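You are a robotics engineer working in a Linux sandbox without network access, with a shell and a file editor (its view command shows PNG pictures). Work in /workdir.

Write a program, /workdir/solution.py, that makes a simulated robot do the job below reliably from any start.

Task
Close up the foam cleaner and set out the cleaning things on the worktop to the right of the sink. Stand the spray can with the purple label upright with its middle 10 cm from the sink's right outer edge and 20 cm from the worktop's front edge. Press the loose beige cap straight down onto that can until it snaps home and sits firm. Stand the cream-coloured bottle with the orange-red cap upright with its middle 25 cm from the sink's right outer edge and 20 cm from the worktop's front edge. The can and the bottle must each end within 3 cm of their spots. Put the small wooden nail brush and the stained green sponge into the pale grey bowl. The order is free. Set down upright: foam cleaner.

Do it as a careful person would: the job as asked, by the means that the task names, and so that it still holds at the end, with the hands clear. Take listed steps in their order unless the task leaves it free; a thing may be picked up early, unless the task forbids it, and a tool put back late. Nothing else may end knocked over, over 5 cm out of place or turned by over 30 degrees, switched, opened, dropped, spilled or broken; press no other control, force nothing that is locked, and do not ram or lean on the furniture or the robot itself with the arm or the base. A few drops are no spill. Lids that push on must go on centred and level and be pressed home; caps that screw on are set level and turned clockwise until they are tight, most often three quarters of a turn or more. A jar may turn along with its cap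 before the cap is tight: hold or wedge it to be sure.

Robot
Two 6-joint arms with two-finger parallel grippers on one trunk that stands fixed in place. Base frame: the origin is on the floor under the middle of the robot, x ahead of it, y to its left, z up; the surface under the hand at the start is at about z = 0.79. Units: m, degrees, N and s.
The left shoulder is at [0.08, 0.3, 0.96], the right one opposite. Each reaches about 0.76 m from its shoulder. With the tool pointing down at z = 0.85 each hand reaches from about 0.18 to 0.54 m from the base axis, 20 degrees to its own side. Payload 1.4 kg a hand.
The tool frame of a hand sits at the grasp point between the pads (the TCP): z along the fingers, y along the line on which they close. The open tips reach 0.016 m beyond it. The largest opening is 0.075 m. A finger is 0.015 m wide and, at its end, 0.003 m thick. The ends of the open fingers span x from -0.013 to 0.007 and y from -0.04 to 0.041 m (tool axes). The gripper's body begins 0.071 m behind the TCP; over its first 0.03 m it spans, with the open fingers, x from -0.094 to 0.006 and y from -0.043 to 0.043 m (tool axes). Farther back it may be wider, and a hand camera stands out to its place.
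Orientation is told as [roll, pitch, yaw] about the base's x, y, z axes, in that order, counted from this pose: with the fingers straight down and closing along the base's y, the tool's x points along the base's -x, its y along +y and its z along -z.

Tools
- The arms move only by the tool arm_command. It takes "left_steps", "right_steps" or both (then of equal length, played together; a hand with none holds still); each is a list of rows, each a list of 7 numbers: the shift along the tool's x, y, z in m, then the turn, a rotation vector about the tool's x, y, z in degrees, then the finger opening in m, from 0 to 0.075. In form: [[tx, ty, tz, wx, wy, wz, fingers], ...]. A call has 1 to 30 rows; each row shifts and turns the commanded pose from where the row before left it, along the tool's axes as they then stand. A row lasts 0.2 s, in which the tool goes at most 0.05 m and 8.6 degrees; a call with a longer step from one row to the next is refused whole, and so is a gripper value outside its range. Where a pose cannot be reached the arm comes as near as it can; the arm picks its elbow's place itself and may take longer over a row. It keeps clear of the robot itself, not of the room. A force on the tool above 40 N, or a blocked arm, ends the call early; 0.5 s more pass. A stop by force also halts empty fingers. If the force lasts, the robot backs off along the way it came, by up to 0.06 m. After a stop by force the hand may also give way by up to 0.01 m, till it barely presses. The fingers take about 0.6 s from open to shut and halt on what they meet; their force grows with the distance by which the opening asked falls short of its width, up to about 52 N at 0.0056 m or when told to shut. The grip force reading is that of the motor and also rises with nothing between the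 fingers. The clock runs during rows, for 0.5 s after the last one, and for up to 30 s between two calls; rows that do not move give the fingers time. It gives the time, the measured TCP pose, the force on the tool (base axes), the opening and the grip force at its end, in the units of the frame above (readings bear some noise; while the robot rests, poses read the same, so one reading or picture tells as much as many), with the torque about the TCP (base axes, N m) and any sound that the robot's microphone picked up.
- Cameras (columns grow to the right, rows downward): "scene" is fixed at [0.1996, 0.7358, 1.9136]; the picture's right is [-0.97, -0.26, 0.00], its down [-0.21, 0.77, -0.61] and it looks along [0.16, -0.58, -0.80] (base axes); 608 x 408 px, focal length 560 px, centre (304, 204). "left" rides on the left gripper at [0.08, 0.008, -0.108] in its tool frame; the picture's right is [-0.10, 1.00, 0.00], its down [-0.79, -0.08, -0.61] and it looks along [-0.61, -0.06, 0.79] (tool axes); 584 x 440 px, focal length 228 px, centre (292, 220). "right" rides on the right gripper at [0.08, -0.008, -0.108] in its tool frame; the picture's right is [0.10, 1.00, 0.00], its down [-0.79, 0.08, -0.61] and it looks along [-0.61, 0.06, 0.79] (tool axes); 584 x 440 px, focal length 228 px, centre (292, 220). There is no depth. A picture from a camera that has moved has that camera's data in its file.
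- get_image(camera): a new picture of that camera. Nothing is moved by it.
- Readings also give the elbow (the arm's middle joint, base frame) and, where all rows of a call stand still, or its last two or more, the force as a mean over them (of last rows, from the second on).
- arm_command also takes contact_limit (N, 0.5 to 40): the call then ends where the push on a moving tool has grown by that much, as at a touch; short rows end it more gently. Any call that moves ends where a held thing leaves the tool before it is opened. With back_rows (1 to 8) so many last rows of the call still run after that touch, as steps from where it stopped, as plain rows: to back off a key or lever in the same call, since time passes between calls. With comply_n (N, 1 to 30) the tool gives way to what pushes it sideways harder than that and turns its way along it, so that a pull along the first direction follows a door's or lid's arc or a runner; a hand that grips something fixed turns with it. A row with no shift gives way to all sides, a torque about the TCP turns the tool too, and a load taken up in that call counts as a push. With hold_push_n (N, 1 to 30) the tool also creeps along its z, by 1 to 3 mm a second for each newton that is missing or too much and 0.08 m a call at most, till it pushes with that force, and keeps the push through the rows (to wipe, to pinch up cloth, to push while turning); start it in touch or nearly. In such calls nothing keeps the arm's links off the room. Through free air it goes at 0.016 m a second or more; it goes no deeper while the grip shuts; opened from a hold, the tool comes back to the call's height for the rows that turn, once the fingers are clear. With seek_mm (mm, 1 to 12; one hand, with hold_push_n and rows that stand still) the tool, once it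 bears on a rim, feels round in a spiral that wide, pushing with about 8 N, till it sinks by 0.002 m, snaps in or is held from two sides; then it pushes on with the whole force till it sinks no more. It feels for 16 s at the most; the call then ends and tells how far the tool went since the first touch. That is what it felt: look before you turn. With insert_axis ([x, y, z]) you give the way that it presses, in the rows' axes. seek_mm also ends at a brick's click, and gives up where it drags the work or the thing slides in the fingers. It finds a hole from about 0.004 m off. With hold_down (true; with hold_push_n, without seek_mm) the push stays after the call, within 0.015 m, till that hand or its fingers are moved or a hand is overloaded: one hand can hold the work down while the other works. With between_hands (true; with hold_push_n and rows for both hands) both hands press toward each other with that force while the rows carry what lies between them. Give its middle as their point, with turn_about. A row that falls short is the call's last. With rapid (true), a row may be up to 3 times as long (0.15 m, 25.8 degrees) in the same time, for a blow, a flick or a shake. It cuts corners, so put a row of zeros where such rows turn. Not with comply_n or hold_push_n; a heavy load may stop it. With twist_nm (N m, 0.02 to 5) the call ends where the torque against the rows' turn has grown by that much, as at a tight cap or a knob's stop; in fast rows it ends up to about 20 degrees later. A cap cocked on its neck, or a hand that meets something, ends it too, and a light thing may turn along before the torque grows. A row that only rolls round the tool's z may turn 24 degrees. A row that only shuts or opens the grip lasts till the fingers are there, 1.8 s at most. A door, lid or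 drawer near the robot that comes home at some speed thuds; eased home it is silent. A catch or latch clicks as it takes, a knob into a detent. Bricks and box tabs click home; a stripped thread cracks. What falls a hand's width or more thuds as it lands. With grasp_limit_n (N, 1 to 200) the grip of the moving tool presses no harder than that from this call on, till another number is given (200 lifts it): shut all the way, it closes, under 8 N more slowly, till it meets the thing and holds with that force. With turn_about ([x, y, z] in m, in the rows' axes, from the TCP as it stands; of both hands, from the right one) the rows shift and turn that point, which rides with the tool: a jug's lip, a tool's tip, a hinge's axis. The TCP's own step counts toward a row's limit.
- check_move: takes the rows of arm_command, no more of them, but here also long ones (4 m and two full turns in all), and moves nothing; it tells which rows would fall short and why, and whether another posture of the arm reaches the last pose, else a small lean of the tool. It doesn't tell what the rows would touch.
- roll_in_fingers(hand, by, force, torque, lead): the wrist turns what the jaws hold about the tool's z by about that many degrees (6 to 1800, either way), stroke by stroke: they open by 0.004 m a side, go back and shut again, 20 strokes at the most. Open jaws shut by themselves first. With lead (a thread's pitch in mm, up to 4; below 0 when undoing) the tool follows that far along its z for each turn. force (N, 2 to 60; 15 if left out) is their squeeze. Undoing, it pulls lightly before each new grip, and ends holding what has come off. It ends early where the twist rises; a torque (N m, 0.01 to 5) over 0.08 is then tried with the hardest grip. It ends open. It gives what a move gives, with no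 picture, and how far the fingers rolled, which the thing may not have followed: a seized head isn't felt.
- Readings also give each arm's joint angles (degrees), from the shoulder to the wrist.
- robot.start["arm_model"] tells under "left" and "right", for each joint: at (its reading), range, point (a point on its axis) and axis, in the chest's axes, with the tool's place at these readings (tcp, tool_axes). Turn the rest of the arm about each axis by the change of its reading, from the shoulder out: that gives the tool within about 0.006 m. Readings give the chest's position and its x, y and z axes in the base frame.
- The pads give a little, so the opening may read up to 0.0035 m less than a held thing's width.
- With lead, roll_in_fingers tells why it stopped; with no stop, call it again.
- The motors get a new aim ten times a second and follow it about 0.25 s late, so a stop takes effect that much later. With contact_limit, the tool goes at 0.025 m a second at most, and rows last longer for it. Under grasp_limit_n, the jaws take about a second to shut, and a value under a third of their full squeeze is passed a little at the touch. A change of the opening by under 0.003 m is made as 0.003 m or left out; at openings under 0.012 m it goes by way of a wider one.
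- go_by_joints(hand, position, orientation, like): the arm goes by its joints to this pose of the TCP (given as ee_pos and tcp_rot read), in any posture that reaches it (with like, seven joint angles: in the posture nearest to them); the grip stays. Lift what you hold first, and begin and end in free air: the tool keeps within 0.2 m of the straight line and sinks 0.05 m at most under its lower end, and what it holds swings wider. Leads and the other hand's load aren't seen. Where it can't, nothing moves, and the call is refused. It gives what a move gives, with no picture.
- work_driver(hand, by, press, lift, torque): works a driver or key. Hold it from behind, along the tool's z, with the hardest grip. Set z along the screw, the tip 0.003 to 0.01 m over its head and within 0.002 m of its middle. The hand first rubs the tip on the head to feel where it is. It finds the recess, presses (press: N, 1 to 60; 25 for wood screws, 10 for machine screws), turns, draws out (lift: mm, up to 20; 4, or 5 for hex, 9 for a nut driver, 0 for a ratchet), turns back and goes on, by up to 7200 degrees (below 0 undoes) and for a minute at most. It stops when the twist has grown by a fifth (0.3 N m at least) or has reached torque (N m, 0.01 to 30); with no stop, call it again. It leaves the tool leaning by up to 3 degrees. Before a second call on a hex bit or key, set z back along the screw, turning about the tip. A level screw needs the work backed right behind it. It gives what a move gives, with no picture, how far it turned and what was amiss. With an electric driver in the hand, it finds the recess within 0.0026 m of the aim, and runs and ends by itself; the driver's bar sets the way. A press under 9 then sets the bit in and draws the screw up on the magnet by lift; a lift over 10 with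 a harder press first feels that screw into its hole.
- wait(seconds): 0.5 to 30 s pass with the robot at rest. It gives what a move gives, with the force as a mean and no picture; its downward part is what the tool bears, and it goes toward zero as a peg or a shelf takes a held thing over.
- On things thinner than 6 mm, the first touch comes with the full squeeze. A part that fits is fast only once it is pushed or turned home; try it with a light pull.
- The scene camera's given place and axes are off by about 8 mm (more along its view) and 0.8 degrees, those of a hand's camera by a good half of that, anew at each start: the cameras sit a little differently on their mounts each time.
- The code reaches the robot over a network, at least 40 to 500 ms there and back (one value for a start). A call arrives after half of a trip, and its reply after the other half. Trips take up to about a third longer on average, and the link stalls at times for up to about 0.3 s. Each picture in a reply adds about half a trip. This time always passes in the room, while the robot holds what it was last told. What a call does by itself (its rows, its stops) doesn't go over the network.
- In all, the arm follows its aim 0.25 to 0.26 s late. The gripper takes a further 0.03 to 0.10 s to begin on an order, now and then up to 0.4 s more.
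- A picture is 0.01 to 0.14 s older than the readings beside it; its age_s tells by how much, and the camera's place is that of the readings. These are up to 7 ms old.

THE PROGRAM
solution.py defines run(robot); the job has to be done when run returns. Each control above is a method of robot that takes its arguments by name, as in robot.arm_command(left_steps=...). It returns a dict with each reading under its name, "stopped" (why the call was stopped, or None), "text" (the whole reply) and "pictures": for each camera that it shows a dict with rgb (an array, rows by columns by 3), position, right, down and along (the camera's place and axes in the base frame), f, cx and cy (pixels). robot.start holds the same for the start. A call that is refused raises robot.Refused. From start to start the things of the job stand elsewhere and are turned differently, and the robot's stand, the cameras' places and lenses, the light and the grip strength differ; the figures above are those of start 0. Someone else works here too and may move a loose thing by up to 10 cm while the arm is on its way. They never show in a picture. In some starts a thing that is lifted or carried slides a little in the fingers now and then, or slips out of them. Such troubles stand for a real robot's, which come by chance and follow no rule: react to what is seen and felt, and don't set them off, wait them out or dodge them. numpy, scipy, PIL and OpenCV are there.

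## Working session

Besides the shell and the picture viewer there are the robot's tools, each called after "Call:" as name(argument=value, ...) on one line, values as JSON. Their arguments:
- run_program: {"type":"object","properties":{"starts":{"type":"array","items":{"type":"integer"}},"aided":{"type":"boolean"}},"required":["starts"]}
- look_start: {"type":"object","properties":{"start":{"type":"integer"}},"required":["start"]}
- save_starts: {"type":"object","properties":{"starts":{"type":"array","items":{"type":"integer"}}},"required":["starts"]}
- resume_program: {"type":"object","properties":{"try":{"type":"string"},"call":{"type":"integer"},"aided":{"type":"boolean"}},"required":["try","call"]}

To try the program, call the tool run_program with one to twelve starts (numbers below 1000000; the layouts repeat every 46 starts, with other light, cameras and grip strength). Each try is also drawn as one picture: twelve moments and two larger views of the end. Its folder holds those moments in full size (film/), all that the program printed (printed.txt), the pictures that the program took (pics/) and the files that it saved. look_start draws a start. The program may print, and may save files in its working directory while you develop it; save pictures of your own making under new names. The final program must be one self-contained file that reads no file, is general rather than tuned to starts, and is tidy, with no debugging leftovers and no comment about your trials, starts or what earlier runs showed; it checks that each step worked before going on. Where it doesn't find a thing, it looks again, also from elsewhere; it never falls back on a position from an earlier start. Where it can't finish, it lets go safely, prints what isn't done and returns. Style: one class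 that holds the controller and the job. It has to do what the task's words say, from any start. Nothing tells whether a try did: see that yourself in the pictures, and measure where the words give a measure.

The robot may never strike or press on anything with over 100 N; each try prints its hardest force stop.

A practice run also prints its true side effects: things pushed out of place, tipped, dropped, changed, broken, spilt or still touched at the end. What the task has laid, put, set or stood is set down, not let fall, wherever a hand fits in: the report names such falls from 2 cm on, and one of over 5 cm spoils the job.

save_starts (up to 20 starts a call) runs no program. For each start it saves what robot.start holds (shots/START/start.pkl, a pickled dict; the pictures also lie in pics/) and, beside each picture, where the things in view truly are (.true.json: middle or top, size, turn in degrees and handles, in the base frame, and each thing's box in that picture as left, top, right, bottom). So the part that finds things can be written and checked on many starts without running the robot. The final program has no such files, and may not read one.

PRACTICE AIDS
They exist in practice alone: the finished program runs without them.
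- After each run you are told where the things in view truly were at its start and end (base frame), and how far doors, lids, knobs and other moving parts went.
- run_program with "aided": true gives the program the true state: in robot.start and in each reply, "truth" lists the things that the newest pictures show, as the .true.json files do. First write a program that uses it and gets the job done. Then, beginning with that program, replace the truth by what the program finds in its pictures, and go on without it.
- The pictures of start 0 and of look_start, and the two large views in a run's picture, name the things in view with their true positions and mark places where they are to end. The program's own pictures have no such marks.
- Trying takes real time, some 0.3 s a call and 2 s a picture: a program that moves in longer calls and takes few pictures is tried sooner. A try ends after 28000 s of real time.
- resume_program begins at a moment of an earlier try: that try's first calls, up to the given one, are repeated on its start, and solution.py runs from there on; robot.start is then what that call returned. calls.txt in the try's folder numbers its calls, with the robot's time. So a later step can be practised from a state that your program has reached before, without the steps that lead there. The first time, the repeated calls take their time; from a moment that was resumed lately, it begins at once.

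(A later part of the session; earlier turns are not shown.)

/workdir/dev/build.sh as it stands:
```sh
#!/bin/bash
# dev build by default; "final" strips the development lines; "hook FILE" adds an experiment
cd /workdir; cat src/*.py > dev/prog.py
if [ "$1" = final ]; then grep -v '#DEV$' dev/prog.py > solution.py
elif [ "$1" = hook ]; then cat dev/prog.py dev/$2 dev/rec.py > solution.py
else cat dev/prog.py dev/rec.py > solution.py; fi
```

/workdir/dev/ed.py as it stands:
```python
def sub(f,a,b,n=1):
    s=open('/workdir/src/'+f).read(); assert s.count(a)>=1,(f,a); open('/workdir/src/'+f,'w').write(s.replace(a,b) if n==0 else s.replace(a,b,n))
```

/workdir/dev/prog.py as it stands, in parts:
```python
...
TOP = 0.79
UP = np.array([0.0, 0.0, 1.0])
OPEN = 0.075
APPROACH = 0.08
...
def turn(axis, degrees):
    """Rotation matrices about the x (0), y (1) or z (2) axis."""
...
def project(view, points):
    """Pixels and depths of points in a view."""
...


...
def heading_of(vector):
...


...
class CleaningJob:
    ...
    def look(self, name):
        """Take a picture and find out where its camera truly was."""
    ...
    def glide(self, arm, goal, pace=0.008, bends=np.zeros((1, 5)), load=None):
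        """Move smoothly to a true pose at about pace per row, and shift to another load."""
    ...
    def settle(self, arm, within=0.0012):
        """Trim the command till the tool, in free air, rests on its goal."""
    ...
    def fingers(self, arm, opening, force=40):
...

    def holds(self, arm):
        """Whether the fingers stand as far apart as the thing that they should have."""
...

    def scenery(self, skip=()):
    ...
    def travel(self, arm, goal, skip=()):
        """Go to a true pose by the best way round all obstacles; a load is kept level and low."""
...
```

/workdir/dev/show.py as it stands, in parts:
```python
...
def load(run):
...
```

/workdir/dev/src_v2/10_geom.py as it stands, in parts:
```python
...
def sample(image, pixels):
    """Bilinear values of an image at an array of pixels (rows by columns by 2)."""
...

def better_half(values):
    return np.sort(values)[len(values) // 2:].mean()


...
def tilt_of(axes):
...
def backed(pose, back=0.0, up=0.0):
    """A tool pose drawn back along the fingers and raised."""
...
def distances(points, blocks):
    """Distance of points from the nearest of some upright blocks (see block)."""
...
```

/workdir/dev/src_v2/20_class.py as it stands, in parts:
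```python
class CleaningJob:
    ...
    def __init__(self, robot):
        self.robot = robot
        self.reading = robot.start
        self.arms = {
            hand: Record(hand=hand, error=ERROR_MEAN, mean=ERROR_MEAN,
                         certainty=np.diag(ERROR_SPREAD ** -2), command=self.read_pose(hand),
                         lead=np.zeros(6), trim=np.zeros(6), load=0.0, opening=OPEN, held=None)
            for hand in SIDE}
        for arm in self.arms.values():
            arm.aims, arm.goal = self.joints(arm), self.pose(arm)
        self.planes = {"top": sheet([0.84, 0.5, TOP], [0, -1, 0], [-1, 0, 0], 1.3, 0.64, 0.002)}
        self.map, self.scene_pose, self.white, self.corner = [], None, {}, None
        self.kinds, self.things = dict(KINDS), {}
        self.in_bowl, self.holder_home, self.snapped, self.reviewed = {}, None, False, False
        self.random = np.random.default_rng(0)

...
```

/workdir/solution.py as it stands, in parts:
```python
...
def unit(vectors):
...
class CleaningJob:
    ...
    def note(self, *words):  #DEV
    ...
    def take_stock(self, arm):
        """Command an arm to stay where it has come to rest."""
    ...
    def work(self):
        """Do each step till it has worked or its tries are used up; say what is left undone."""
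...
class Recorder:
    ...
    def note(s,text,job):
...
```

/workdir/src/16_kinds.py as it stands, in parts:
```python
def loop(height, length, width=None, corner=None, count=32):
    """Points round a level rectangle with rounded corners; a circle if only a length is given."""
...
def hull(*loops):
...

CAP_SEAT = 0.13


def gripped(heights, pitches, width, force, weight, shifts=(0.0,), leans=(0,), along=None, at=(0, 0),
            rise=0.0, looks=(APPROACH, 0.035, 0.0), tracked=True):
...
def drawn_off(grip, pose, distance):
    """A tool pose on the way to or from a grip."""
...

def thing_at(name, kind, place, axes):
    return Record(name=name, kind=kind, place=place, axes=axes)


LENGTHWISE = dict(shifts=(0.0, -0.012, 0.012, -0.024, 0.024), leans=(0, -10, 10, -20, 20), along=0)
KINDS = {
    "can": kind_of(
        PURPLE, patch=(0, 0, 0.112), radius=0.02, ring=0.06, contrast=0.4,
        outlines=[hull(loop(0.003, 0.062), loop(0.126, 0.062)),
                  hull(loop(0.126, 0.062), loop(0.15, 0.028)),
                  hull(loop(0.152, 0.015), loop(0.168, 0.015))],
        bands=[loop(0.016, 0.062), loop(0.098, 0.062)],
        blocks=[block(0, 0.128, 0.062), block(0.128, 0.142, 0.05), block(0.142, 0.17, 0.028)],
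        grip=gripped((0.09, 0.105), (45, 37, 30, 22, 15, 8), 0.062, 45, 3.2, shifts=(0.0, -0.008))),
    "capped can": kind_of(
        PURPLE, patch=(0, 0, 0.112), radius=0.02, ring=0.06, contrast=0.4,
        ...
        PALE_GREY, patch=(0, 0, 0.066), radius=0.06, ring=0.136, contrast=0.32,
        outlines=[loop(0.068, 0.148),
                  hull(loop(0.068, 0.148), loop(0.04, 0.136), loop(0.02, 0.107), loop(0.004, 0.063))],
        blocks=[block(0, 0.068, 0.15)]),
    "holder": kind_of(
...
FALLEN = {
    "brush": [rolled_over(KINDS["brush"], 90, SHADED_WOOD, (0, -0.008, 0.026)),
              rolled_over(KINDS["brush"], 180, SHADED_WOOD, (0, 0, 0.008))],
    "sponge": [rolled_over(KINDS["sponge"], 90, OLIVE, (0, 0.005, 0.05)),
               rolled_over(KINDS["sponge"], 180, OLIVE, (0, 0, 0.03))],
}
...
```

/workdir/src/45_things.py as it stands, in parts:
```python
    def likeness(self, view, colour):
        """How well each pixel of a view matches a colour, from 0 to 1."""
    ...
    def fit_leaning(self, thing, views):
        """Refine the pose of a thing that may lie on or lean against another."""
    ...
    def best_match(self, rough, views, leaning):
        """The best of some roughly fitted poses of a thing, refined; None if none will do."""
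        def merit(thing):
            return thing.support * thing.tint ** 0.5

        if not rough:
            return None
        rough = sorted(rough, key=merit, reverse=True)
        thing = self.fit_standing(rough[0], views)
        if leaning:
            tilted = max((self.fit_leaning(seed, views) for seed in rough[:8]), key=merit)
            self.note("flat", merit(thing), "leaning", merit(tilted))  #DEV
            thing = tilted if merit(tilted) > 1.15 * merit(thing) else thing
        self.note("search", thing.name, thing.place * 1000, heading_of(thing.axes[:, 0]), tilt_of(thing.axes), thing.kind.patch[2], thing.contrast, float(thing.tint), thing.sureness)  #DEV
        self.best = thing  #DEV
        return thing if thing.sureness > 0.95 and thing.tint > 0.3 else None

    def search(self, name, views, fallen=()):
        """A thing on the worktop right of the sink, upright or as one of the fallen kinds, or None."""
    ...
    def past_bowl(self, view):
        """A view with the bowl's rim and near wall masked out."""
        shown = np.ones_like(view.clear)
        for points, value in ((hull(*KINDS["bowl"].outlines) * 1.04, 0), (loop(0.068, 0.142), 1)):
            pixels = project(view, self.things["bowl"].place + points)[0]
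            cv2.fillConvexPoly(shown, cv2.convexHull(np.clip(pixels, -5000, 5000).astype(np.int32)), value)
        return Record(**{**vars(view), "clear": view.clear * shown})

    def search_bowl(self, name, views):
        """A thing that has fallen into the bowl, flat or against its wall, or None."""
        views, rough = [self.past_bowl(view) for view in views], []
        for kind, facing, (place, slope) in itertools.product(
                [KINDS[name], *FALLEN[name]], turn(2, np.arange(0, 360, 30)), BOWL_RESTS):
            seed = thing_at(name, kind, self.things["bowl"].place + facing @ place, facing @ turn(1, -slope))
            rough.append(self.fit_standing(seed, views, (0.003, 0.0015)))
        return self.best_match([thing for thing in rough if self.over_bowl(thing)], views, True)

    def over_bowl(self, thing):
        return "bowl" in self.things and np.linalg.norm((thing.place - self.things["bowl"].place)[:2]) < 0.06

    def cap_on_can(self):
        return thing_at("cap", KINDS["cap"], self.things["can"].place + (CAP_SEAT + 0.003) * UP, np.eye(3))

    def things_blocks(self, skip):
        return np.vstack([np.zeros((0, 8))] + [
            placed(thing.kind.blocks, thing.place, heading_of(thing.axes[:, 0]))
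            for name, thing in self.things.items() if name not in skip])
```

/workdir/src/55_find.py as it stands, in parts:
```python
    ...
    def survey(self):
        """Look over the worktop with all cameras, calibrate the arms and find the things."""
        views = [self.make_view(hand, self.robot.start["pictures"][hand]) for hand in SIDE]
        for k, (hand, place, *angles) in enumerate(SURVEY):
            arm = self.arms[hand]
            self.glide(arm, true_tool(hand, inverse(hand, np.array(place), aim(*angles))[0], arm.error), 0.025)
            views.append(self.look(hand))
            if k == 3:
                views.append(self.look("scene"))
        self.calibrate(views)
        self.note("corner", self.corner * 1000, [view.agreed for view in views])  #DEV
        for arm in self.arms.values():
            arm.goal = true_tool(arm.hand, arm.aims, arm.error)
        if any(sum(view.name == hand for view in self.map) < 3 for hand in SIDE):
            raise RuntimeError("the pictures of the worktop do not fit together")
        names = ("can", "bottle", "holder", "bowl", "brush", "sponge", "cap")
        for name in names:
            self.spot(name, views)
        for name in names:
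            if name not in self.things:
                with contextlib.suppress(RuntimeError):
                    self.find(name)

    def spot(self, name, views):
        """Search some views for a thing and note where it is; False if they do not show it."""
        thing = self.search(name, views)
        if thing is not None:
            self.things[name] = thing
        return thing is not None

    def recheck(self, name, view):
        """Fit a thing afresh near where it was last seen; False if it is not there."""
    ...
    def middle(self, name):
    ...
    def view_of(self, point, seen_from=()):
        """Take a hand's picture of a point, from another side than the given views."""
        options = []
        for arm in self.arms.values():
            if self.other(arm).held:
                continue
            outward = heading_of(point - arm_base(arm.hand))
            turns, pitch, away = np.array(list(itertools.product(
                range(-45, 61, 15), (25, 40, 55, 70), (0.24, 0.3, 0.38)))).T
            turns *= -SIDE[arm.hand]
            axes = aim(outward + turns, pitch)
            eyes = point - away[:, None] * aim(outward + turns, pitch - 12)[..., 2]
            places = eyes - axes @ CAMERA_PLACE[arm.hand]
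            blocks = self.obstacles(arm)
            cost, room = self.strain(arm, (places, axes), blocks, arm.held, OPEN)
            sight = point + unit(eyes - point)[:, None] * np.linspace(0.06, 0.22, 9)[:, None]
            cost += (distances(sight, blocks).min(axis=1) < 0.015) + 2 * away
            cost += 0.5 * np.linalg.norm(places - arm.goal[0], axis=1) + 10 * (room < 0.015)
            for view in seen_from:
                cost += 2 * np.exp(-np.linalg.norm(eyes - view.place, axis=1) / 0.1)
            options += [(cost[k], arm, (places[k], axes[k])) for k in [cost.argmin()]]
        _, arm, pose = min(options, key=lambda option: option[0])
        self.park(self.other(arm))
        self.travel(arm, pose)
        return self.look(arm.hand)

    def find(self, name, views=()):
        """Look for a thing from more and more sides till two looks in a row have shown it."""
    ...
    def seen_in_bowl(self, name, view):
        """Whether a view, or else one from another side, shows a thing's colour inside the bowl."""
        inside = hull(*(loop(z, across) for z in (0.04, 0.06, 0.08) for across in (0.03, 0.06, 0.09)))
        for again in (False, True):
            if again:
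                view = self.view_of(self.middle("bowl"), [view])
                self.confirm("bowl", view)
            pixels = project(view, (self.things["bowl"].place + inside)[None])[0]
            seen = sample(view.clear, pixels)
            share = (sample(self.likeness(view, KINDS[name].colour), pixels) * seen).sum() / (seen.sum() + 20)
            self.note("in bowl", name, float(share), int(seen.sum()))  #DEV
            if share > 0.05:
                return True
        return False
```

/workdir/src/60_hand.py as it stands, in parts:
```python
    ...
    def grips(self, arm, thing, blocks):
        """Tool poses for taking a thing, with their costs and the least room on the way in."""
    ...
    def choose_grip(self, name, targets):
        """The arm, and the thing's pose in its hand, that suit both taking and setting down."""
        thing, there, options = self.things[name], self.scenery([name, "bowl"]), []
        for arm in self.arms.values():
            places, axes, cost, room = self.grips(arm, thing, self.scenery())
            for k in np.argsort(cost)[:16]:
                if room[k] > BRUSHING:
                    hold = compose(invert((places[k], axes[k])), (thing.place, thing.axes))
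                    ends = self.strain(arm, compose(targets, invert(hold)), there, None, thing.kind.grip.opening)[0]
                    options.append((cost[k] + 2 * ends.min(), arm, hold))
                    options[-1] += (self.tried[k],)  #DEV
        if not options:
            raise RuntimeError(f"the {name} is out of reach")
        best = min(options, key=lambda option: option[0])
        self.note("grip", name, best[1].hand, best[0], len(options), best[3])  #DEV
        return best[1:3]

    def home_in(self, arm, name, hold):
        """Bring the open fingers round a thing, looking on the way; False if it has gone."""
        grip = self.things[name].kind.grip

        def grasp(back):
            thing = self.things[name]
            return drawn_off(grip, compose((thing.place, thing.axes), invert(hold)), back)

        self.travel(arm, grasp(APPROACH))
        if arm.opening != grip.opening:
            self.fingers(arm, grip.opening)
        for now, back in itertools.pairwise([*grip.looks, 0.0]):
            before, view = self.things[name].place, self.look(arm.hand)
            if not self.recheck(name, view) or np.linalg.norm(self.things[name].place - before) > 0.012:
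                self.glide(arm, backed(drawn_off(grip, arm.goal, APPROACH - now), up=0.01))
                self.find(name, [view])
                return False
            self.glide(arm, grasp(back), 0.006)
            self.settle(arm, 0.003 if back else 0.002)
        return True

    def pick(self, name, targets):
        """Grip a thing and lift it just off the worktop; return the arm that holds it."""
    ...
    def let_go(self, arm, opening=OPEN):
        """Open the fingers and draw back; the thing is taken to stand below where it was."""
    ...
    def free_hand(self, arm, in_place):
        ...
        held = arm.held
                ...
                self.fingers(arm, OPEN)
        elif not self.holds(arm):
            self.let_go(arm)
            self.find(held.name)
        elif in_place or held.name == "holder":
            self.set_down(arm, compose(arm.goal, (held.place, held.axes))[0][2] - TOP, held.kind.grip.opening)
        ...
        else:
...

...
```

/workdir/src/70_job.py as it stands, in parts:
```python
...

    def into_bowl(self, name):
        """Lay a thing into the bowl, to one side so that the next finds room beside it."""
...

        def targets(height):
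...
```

```bash
cd /workdir/dev; cat > /tmp/e1.py <<'EOF'
from ed import sub
sub('16_kinds.py','''def thing_at(name, kind, place, axes):
    return Record(name=name, kind=kind, place=place, axes=axes)
''','''def thing_at(name, kind, place, axes):
    return Record(name=name, kind=kind, place=place, axes=axes)


def points_of(thing):
    return thing.place + hull(*thing.kind.outlines) @ thing.axes.T


def levelled(thing):
    """A level stand-in for a thing that lies askew, to be gripped at its middle without more looks."""
    grip = Record(**{**vars(thing.kind.grip), "looks": (), "tracked": False, "opening": OPEN})
    half = thing.kind.blocks[0][3] / 2 * UP
    return thing_at(thing.name, Record(**{**vars(thing.kind), "grip": grip}),
                    thing.place + thing.axes @ half - half, turn(2, heading_of(thing.axes[:, 0])))
''')
sub('16_kinds.py','''        outlines=[loop(0.068, 0.148),
                  hull(loop(0.068, 0.148), loop(0.04, 0.136), loop(0.02, 0.107), loop(0.004, 0.063))],
''','''        outlines=[loop(*BOWL_WALL[-1]), hull(*(loop(*ring) for ring in BOWL_WALL))],
''')
sub('16_kinds.py','''CAP_SEAT = 0.13
''','''CAP_SEAT = 0.13
# The bowl's width at four heights.
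BOWL_WALL = np.array([[0.004, 0.063], [0.02, 0.107], [0.04, 0.136], [0.068, 0.148]])
''')
sub('45_things.py','''        if leaning:
            tilted = max((self.fit_leaning(seed, views) for seed in rough[:8]), key=merit)
''','''        if leaning:
            tilted = [self.fit_leaning(seed, views) for seed in rough[:8]]
            tilted = max([thing, *filter(self.has_room, tilted)], key=merit)
''')
sub('45_things.py','''        return self.best_match([thing for thing in rough if self.over_bowl(thing)], views, True)
''','''        return self.best_match([thing for thing in rough if self.over_bowl(thing)], views, True)

    def has_room(self, thing):
        """Whether a pose keeps a thing above the worktop and, in the bowl, within its wall."""
        points = points_of(thing) - TOP * UP
        if self.over_bowl(thing):
            across = 2 * np.linalg.norm((points - self.things["bowl"].place)[:, :2], axis=1)
            if (across > np.interp(points[:, 2], *BOWL_WALL.T, right=np.inf) + 0.008).any():
                return False
        return points[:, 2].min() > -0.004
''')
EOF
python3 /tmp/e1.py; cd ..; bash dev/build.sh; cd dev; python3 t_fallen2.py
```

```text
0 OK  flat 32.09 leaning 35.02 search brush [ 613.5 -292.   830. ] 96.88 45.00 0.03 0.32 0.82 1.11 4.5s
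1 OK  flat 50.32 leaning 60.12 search sponge [ 518.8 -567.2  806.6] -146.22 14.61 0.05 0.47 0.98 1.51 5.5s
11 no  flat 1.21 leaning 2.64 search brush [ 361.5 -448.4  795.6] -95.57 21.67 0.01 0.17 0.01 0.41 4.4s
11 OK  flat 47.46 leaning 52.11 search sponge [ 426.  -383.5  810. ] -161.09 0.00 0.05 0.43 0.93 1.40 4.7s
14 OK  flat 41.96 leaning 48.74 search sponge [ 477.2 -319.2  813. ] -159.42 23.39 0.05 0.46 0.96 1.47 4.9s
16 no  flat 1.36 leaning 24.79 search sponge [ 489.6 -274.4  782.4] -141.31 40.99 0.03 0.15 0.45 0.55 5.2s
65 OK  flat 23.87 leaning 30.18 search brush [ 451.2 -452.7  814.9] 9.41 13.08 0.01 0.28 0.74 0.99 3.8s
65 OK  flat 15.24 leaning 23.90 search brush [ 468.9 -423.5  788.4] 4.41 10.52 0.03 0.29 0.67 0.98 3.3s
72 OK  flat 32.29 leaning 32.35 search brush [ 493.  -475.5  810. ] 130.31 0.00 0.03 0.37 0.90 1.25 2.4s
63 OK  flat 35.97 leaning 35.43 search brush [ 508. -498.  810.] 111.20 0.00 0.03 0.45 0.87 1.44 2.3sTraceback (most recent call last):
  File "/tmp/e1.py", line 1, in <module>
    from ed import sub
ModuleNotFoundError: No module named 'ed'
```

```bash
cd /workdir/dev; PYTHONPATH=. python3 /tmp/e1.py; cd ..; bash dev/build.sh; cd dev; python3 t_fallen2.py; grep -iE "brush|bowl" /workdir/runs/016_start65/*.txt | head -20
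```

```text
0 OK  flat 32.09 leaning 35.02 search brush [ 613.5 -292.   830. ] 96.88 45.00 0.03 0.32 0.82 1.11 4.1s
1 OK  flat 50.32 leaning 51.27 search sponge [ 526.5 -569.2  810. ] 36.53 0.00 0.05 0.40 0.99 1.36 4.4s
11 no  flat 1.21 leaning 1.21 search brush [ 391. -427.  810.] 148.28 0.00 0.01 0.13 0.00 0.32 3.8s
11 OK  flat 47.46 leaning 52.11 search sponge [ 426.  -383.5  810. ] -161.09 0.00 0.05 0.43 0.93 1.40 4.7s
14 OK  flat 41.96 leaning 48.74 search sponge [ 477.2 -319.2  813. ] -159.42 23.39 0.05 0.46 0.96 1.47 4.8s
16 no  flat 1.36 leaning 2.33 search sponge [ 483.5 -295.6  819.9] 145.53 35.61 0.03 0.14 0.01 0.34 5.9s
65 OK  flat 23.87 leaning 29.81 search brush [ 474.4 -448.4  816.3] 174.55 26.24 0.01 0.32 0.49 0.97 3.8s
65 no  flat 15.24 leaning 16.67 search brush [ 459.9 -447.1  810. ] 177.73 0.00 0.01 0.23 0.67 0.84 3.5s
72 OK  flat 32.29 leaning 32.35 search brush [ 493.  -475.5  810. ] 130.31 0.00 0.03 0.37 0.90 1.25 2.5s
63 OK  flat 35.97 leaning 35.97 search brush [ 508. -498.  810.] 111.20 0.00 0.03 0.45 0.87 1.44 2.4s
/workdir/runs/016_start65/notes.txt:21|10 search bowl [ 484. -448.  790.] 118.49 0.41 0.84 1.61
/workdir/runs/016_start65/notes.txt:21|10 search brush [ 329.6 -369.   790. ] 59.39 0.51 0.98 1.64
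/workdir/runs/016_start65/notes.txt:22|11 grip brush right 0.66 16 [70. 26.  0.  0.  6.]
/workdir/runs/016_start65/notes.txt:26|12 recheck brush [-0.4  0.4  0. ] 0.45 0.92 1.46
/workdir/runs/016_start65/notes.txt:28|13 recheck brush [0. 0. 0.] 0.46 0.82 1.44
/workdir/runs/016_start65/notes.txt:30|14 recheck brush [0. 0. 0.] 0.46 0.83 1.46
/workdir/runs/016_start65/notes.txt:32|14 gripped brush 35.50 26.40
/workdir/runs/016_start65/notes.txt:34|15 held brush 35.50 [-0.3 -0.6  2. ] 32.50 0.43 slid [-0.3 -0.6  1.9] 0.56 32.71 0.44
/workdir/runs/016_start65/notes.txt:37|15 release brush [ 451.6 -429.2  883.4] 0.17
/workdir/runs/016_start65/notes.txt:42|17 search brush [ 262.5 -303.   790. ] 50.71 0.25 0.12 0.67
/workdir/runs/016_start65/notes.txt:44|18 search brush [ 262.5 -303.   790. ] 50.71 0.25 0.12 0.67
/workdir/runs/016_start65/notes.txt:46|19 search brush [ 262.5 -303.   790. ] 50.71 0.25 0.12 0.67
/workdir/runs/016_start65/notes.txt:59|25 in bowl brush 0.01 288
/workdir/runs/016_start65/notes.txt:61|26 recheck bowl [2.5 0.  0. ] 0.39 0.71 1.50
/workdir/runs/016_start65/notes.txt:61|26 in bowl brush 0.02 288
/workdir/runs/016_start65/notes.txt:62|27 search brush [ 256.9 -123.7  790. ] 90.25 0.16 0.12 0.44
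/workdir/runs/016_start65/notes.txt:64|28 search brush [ 256.9 -123.7  790. ] 90.25 0.16 0.12 0.44
/workdir/runs/016_start65/notes.txt:66|29 search brush [ 256.9 -123.7  790. ] 90.25 0.16 0.12 0.44
/workdir/runs/016_start65/notes.txt:70|31 search brush [ 405.7 -453.4  790. ] -172.99 0.16 0.00 0.39
/workdir/runs/016_start65/notes.txt:73|32 search brush [ 405.7 -453.4  790. ] -172.99 0.16 0.00 0.39
```

View /tmp/m.png

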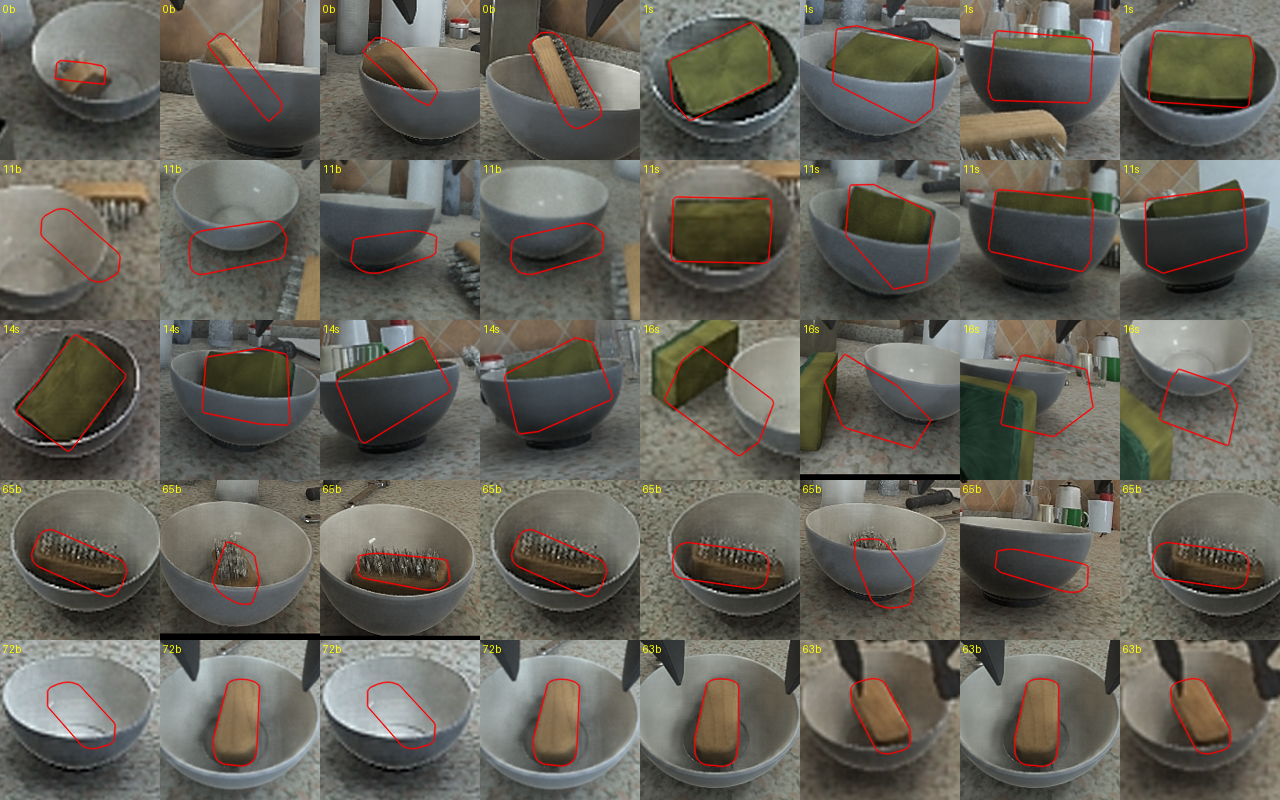

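```bash
cd /workdir/dev; cat > /tmp/e2.py <<'EOF'
from ed import sub
sub('16_kinds.py','''    grip = Record(**{**vars(thing.kind.grip), "looks": (), "tracked": False, "opening": OPEN})
    half = thing.kind.blocks[0][3] / 2 * UP
    return thing_at(thing.name, Record(**{**vars(thing.kind), "grip": grip}),
                    thing.place + thing.axes @ half - half, turn(2, heading_of(thing.axes[:, 0])))
''','''    grip, half = thing.kind.grip, thing.kind.blocks[0][3] / 2 * UP
    grip = altered(grip, looks=(), tracked=False, opening=min(grip.width + 0.026, OPEN))
    return thing_at(thing.name, altered(thing.kind, grip=grip),
                    thing.place + thing.axes @ half - half, turn(2, heading_of(thing.axes[:, 0])))
''')
sub('10_geom.py','''def better_half(values):''','''def altered(record, **changes):
    return Record(**{**vars(record), **changes})


def better_half(values):''')
sub('45_things.py','''        return Record(**{**vars(view), "clear": view.clear * shown})''','''        return altered(view, clear=view.clear * shown)''')
sub('20_class.py','''        self.in_bowl, self.holder_home, self.snapped, self.reviewed = {}, None, False, False
''','''        self.in_bowl, self.drops, self.holder_home = {}, collections.Counter(), None
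        self.snapped = self.reviewed = False
''')
sub('55_find.py','''        thing = self.search(name, views)
        if thing is not None:
            self.things[name] = thing
        return thing is not None
''','''        fallen = FALLEN.get(name, ()) if self.drops[name] else ()
        found = [self.search(name, views, fallen)]
        if fallen and "bowl" in self.things:
            found.append(self.search_bowl(name, views))
        thing = max(filter(None, found), key=lambda thing: thing.sureness, default=None)
        if thing is not None:
            askew = fallen and (self.over_bowl(thing) or tilt_of(thing.axes) > 1)
            self.things[name] = levelled(thing) if askew else thing
        return thing is not None
''')
sub('55_find.py','''            cost += (distances(sight, blocks).min(axis=1) < 0.015) + 2 * away
''','''            cost += np.clip(1 - distances(sight, blocks).min(axis=1) / 0.025, 0, 1.5) + 2 * away
''')
sub('55_find.py','''for z in (0.04, 0.06, 0.08) for across''','''for z in (0.025, 0.04, 0.06, 0.08) for across''')
sub('55_find.py','''            share = (sample(self.likeness(view, KINDS[name].colour), pixels) * seen).sum() / (seen.sum() + 20)
''','''            alike = np.max([self.likeness(view, kind.colour) for kind in [KINDS[name], *FALLEN[name]]], axis=0)
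            share = (sample(alike, pixels) * seen).sum() / (seen.sum() + 20)
''')
sub('60_hand.py','''            places, axes, cost, room = self.grips(arm, thing, self.scenery())
''','''            places, axes, cost, room = self.grips(arm, thing, here)
''')
sub('60_hand.py','''        thing, there, options = self.things[name], self.scenery([name, "bowl"]), []
''','''        thing, options = self.things[name], []
        here, there = self.scenery(["bowl"] if self.over_bowl(thing) else []), self.scenery([name, "bowl"])
''')
sub('60_hand.py','''        self.travel(arm, grasp(APPROACH))
        if arm.opening != grip.opening:
            self.fingers(arm, grip.opening)
        for now, back in itertools.pairwise([*grip.looks, 0.0]):
            before, view = self.things[name].place, self.look(arm.hand)
            if not self.recheck(name, view) or np.linalg.norm(self.things[name].place - before) > 0.012:
                self.glide(arm, backed(drawn_off(grip, arm.goal, APPROACH - now), up=0.01))
                self.find(name, [view])
                return False
            self.glide(arm, grasp(back), 0.006)
            self.settle(arm, 0.003 if back else 0.002)
        return True
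''','''        def close_in(back):
            self.glide(arm, grasp(back), 0.006)
            self.settle(arm, 0.003 if back else 0.002)

        self.travel(arm, grasp(APPROACH))
        if arm.opening != grip.opening:
            self.fingers(arm, grip.opening)
        for back in grip.looks:
            if back < APPROACH:
                close_in(back)
            before, view = self.things[name].place, self.look(arm.hand)
            if not self.recheck(name, view) or np.linalg.norm(self.things[name].place - before) > 0.012:
                self.glide(arm, backed(drawn_off(grip, arm.goal, APPROACH - back), up=0.01))
                self.find(name, [view])
                return False
        close_in(0.0)
        return True
''')
sub('60_hand.py','''        elif not self.holds(arm):
            self.let_go(arm)
''','''        elif not self.holds(arm):
            self.drops[held.name] += 1
            self.let_go(arm)
''')
sub('70_job.py','''        if name not in self.things:
            if self.seen_in_bowl(name, self.view_of(self.middle("bowl"))):
                self.in_bowl[name] = np.eye(3)
                return
            self.find(name)
        arm = self.pick(name, targets(0.04))
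''','''        if self.stays_in_bowl(name):
            self.in_bowl[name] = self.things.pop(name).axes if name in self.things else np.eye(3)
            return
        if name not in self.things:
            self.find(name)
        arm = self.pick(name, targets(0.04))
''')
sub('70_job.py','''    def into_bowl(self, name):''','''    def stays_in_bowl(self, name):
        """Whether a thing has got into the bowl and cannot well be taken up and laid in anew."""
        if name not in self.things:
            return self.seen_in_bowl(name, self.view_of(self.middle("bowl")))
        return self.over_bowl(self.things[name]) and (bool(self.in_bowl) or self.drops[name] > 2)

    def into_bowl(self, name):''')
EOF
PYTHONPATH=. python3 /tmp/e2.py; cd ..; bash dev/build.sh; cat dev/show.py dev/rec.py
```

```text
# show.py RUN cols scale k k k ... : the program's views with its beliefs drawn in (hand views turned upright)
from offl import *
def load(run):
    d=glob.glob(f'/workdir/runs/{run}*')[0] if not os.path.isdir(f'/workdir/runs/{run}') else f'/workdir/runs/{run}'
    V,J=pickle.load(open(d+'/views.pkl','rb')); job=CleaningJob.__new__(CleaningJob); job.__dict__.update(J); job.robot=Record(note=lambda t,j:print(t))
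    for v in V: v.likeness={}; v.grain={}
    for T in [job.things]+[v.things for v in V]:
        for t in T.values(): t.kind=getattr(t,'kind',KINDS[t.name])
    return job,V
def annotated(V,k,plain=False):
    v=V[k]; im=v.rgb.copy(); nxt=V[min(k+1,len(V)-1)]
    if not plain:
      held=[a.held.name for a in v.arms.values() if a.held]
      for n,t in v.things.items():
        if n not in held: draw(im,v,t,col=(255,255,0))
      for h,a in v.arms.items():
        if a.held and v.name==h:
            b=nxt.arms[h].held or a.held
            tool=compose((v.place,v.axes),invert(camera_mount(h,a.error))); p,R=compose(tool,(b.place,b.axes))
            draw(im,v,Record(name=a.held.name,kind=getattr(b,'kind',KINDS[b.name]),place=p,axes=R),col=(255,0,0))
    return im if v.name=='scene' else np.ascontiguousarray(im[::-1,::-1])
if __name__=='__main__':
    job,V=load(sys.argv[1]); ks=sys.argv[4:]
    mont([annotated(V,int(k.rstrip('p')),k.endswith('p')) for k in ks],int(sys.argv[2]),'/tmp/m.png',float(sys.argv[3]),labels=ks)


import pickle, traceback, time, copy
class Recorder:
    def __init__(s, robot):
        s._r=robot; s.start=robot.start; s.Refused=robot.Refused; s.log=[('start',{},robot.start)]; s.lines=[]; s.views=[]; s.job=None
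    def __getattr__(s,name):
        f=getattr(s._r,name)
        def call(**kw):
            r=f(**kw); s.log.append((name,kw,r)); return r
        return call
    def note(s,text,job):
        s.job=job; s.lines.append('%d|%d %s'%(len(s.log)-1,len(s.views)-1,text))
    def view(s,v):
        j=s.job
        s.views.append(Record(name=v.name,rgb=v.rgb,f=v.f,centre=v.centre,place=v.place,axes=v.axes,clear=v.clear.copy(),call=len(s.log)-1,q=getattr(v,'q',None),
            things=copy.deepcopy(j.things) if j else {}, arms=copy.deepcopy(j.arms) if j else {}))
    def save(s):
        open('notes.txt','w').write('\n'.join(s.lines)+'\n')
        pickle.dump([(n,k,{a:b for a,b in r.items() if a!='pictures'}) for n,k,r in s.log],open('log.pkl','wb'))
        j=s.job
        for v in (j.map if j else []): v.likeness={}; v.__dict__.pop('colour',None)
        pickle.dump((s.views,{k:v for k,v in j.__dict__.items() if k not in('robot','last_view')} if j else {}),open('views.pkl','wb'))
_run=run
def run(robot):
    r=Recorder(robot)
    try: _run(r)
    except Exception: print(traceback.format_exc()[-500:])
    finally: r.save()
```

```bash
cd /workdir/dev; cat > t_inb.py <<'EOF'
from show import *
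import re
inside = hull(*(loop(z, across) for z in (0.025,0.04, 0.06, 0.08) for across in (0.03, 0.06, 0.09)))
def share(job,name,view,bowl):
    pixels = project(view, (bowl + inside)[None])[0]; seen = sample(view.clear, pixels)
    alike = np.max([job.likeness(view, kind.colour) for kind in [KINDS[name], *FALLEN[name]]], axis=0)
    return (sample(alike, pixels) * seen).sum() / (seen.sum() + 20)
for run in sorted(glob.glob('/workdir/runs/016_*')):
    run=run.split('/')[-1]; job,V=load(run); out=[]
    for l in open(f'/workdir/runs/{run}/notes.txt'):
        m=re.match(r'\d+\|(\d+) in bowl (\w+) (\S+)',l)
        if m:
            k=int(m[1]); v=V[k]; b=v.things['bowl'].place
            out.append('%s %s->%.2f (other %.2f)'%(m[2][0],m[3],share(job,m[2],v,b),share(job,'sponge' if m[2]=='brush' else 'brush',v,b)))
    b=V[11].things['bowl'].place
    print(run[9:],'; '.join(out),'| empty',' '.join('%.2f/%.2f'%(share(job,'brush',V[k],b),share(job,'sponge',V[k],b)) for k in (1,3,5,11,12)))
EOF
python3 t_inb.py
```

```text
63 b 0.28->0.32 (other 0.00); s 0.60->0.64 (other 0.01); s 0.32->0.49 (other 0.10) | empty 0.00/0.00 0.00/0.00 0.00/0.00 0.00/0.00 0.00/0.00
64 b 0.27->0.33 (other 0.00); s 0.57->0.62 (other 0.02); s 0.22->0.46 (other 0.10) | empty 0.00/0.00 0.00/0.00 0.00/0.00 0.00/0.00 0.00/0.00
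65 b 0.01->0.03 (other 0.00); b 0.02->0.08 (other 0.00); b 0.00->0.02 (other 0.00); b 0.02->0.07 (other 0.00); b 0.00->0.02 (other 0.00); b 0.03->0.09 (other 0.00); b 0.00->0.02 (other 0.00); b 0.02->0.07 (other 0.00); b 0.00->0.02 (other 0.00); b 0.02->0.07 (other 0.00); s 0.39->0.57 (other 0.02); s 0.06->0.36 (other 0.05) | empty 0.00/0.00 0.00/0.00 0.00/0.01 0.00/0.00 0.00/0.00
66 b 0.25->0.31 (other 0.00); s 0.50->0.59 (other 0.03); s 0.37->0.49 (other 0.03) | empty 0.00/0.00 0.00/0.00 0.00/0.00 0.00/0.00 0.00/0.00
67 b 0.27->0.32 (other 0.00); s 0.60->0.69 (other 0.01); s 0.18->0.47 (other 0.13) | empty 0.00/0.00 0.00/0.00 0.00/0.01 0.00/0.00 0.00/0.00
68 b 0.19->0.27 (other 0.00); s 0.42->0.50 (other 0.02); s 0.23->0.40 (other 0.09) | empty 0.00/0.00 0.00/0.00 0.00/0.00 0.00/0.00 0.00/0.00
69 b 0.29->0.35 (other 0.00); s 0.62->0.71 (other 0.01); s 0.22->0.47 (other 0.11) | empty 0.00/0.00 0.00/0.00 0.00/0.01 0.00/0.00 0.00/0.00
70 b 0.21->0.26 (other 0.00); s 0.48->0.55 (other 0.03); s 0.30->0.50 (other 0.12) | empty 0.00/0.00 0.00/0.00 0.00/0.01 0.00/0.00 0.00/0.00
71 b 0.30->0.34 (other 0.00); s 0.56->0.63 (other 0.01); s 0.25->0.46 (other 0.16) | empty 0.00/0.00 0.00/0.00 0.00/0.00 0.00/0.00 0.00/0.00
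72 b 0.27->0.33 (other 0.00); s 0.57->0.60 (other 0.01); s 0.37->0.48 (other 0.04) | empty 0.00/0.00 0.00/0.00 0.00/0.01 0.00/0.01 0.00/0.00
73 b 0.28->0.35 (other 0.00); s 0.49->0.62 (other 0.02); s 0.24->0.41 (other 0.05) | empty 0.00/0.00 0.00/0.00 0.00/0.01 0.00/0.00 0.00/0.00
74 b 0.30->0.36 (other 0.00); s 0.56->0.62 (other 0.01); s 0.66->0.61 (other 0.01) | empty 0.00/0.00 0.00/0.00 0.00/0.00 0.00/0.00 0.00/0.00
```

```bash
cd /workdir/dev; PYTHONPATH=. python3 - <<'EOF'
from ed import sub
sub('55_find.py','if share > 0.05:','if share > 0.04:')
EOF
cat > hook_drop.py <<'EOF'

# experiment: the brush and the sponge leave the fingers once each on the way to the bowl; stop after them
class Dropping(CleaningJob):
    done=()
    def carry(self, arm, targets, skip=()):
        n=arm.held.name
        if n in ('brush','sponge') and n not in self.done:
            self.done+=(n,)
            rng=np.random.default_rng(int(self.robot.start['pictures']['scene']['rgb'].sum())%100000+len(n))
            way=unit((arm.goal[0]-self.things['bowl'].place)*[1,1,0]); r=rng.choice([0.0,0.02,0.04,0.055,0.07,0.095])
            super().carry(arm,(targets[0]+way*r,targets[1]),skip); self.note('DROP',n,float(r))
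            self.fingers(arm,OPEN); self.fingers(arm,0.0,10); self.take_stock(arm); raise RuntimeError('dropped %s at %.3f'%(n,r))
        return super().carry(arm,targets,skip)
    def open_steps(self):
        return {k:v for k,v in super().open_steps().items() if 'bowl' in k}
def run(robot):
    Dropping(robot).work()
EOF
cd ..; bash dev/build.sh hook hook_drop.py; python3 -c "import ast;ast.parse(open('solution.py').read())"
```

```text
(no output)
```

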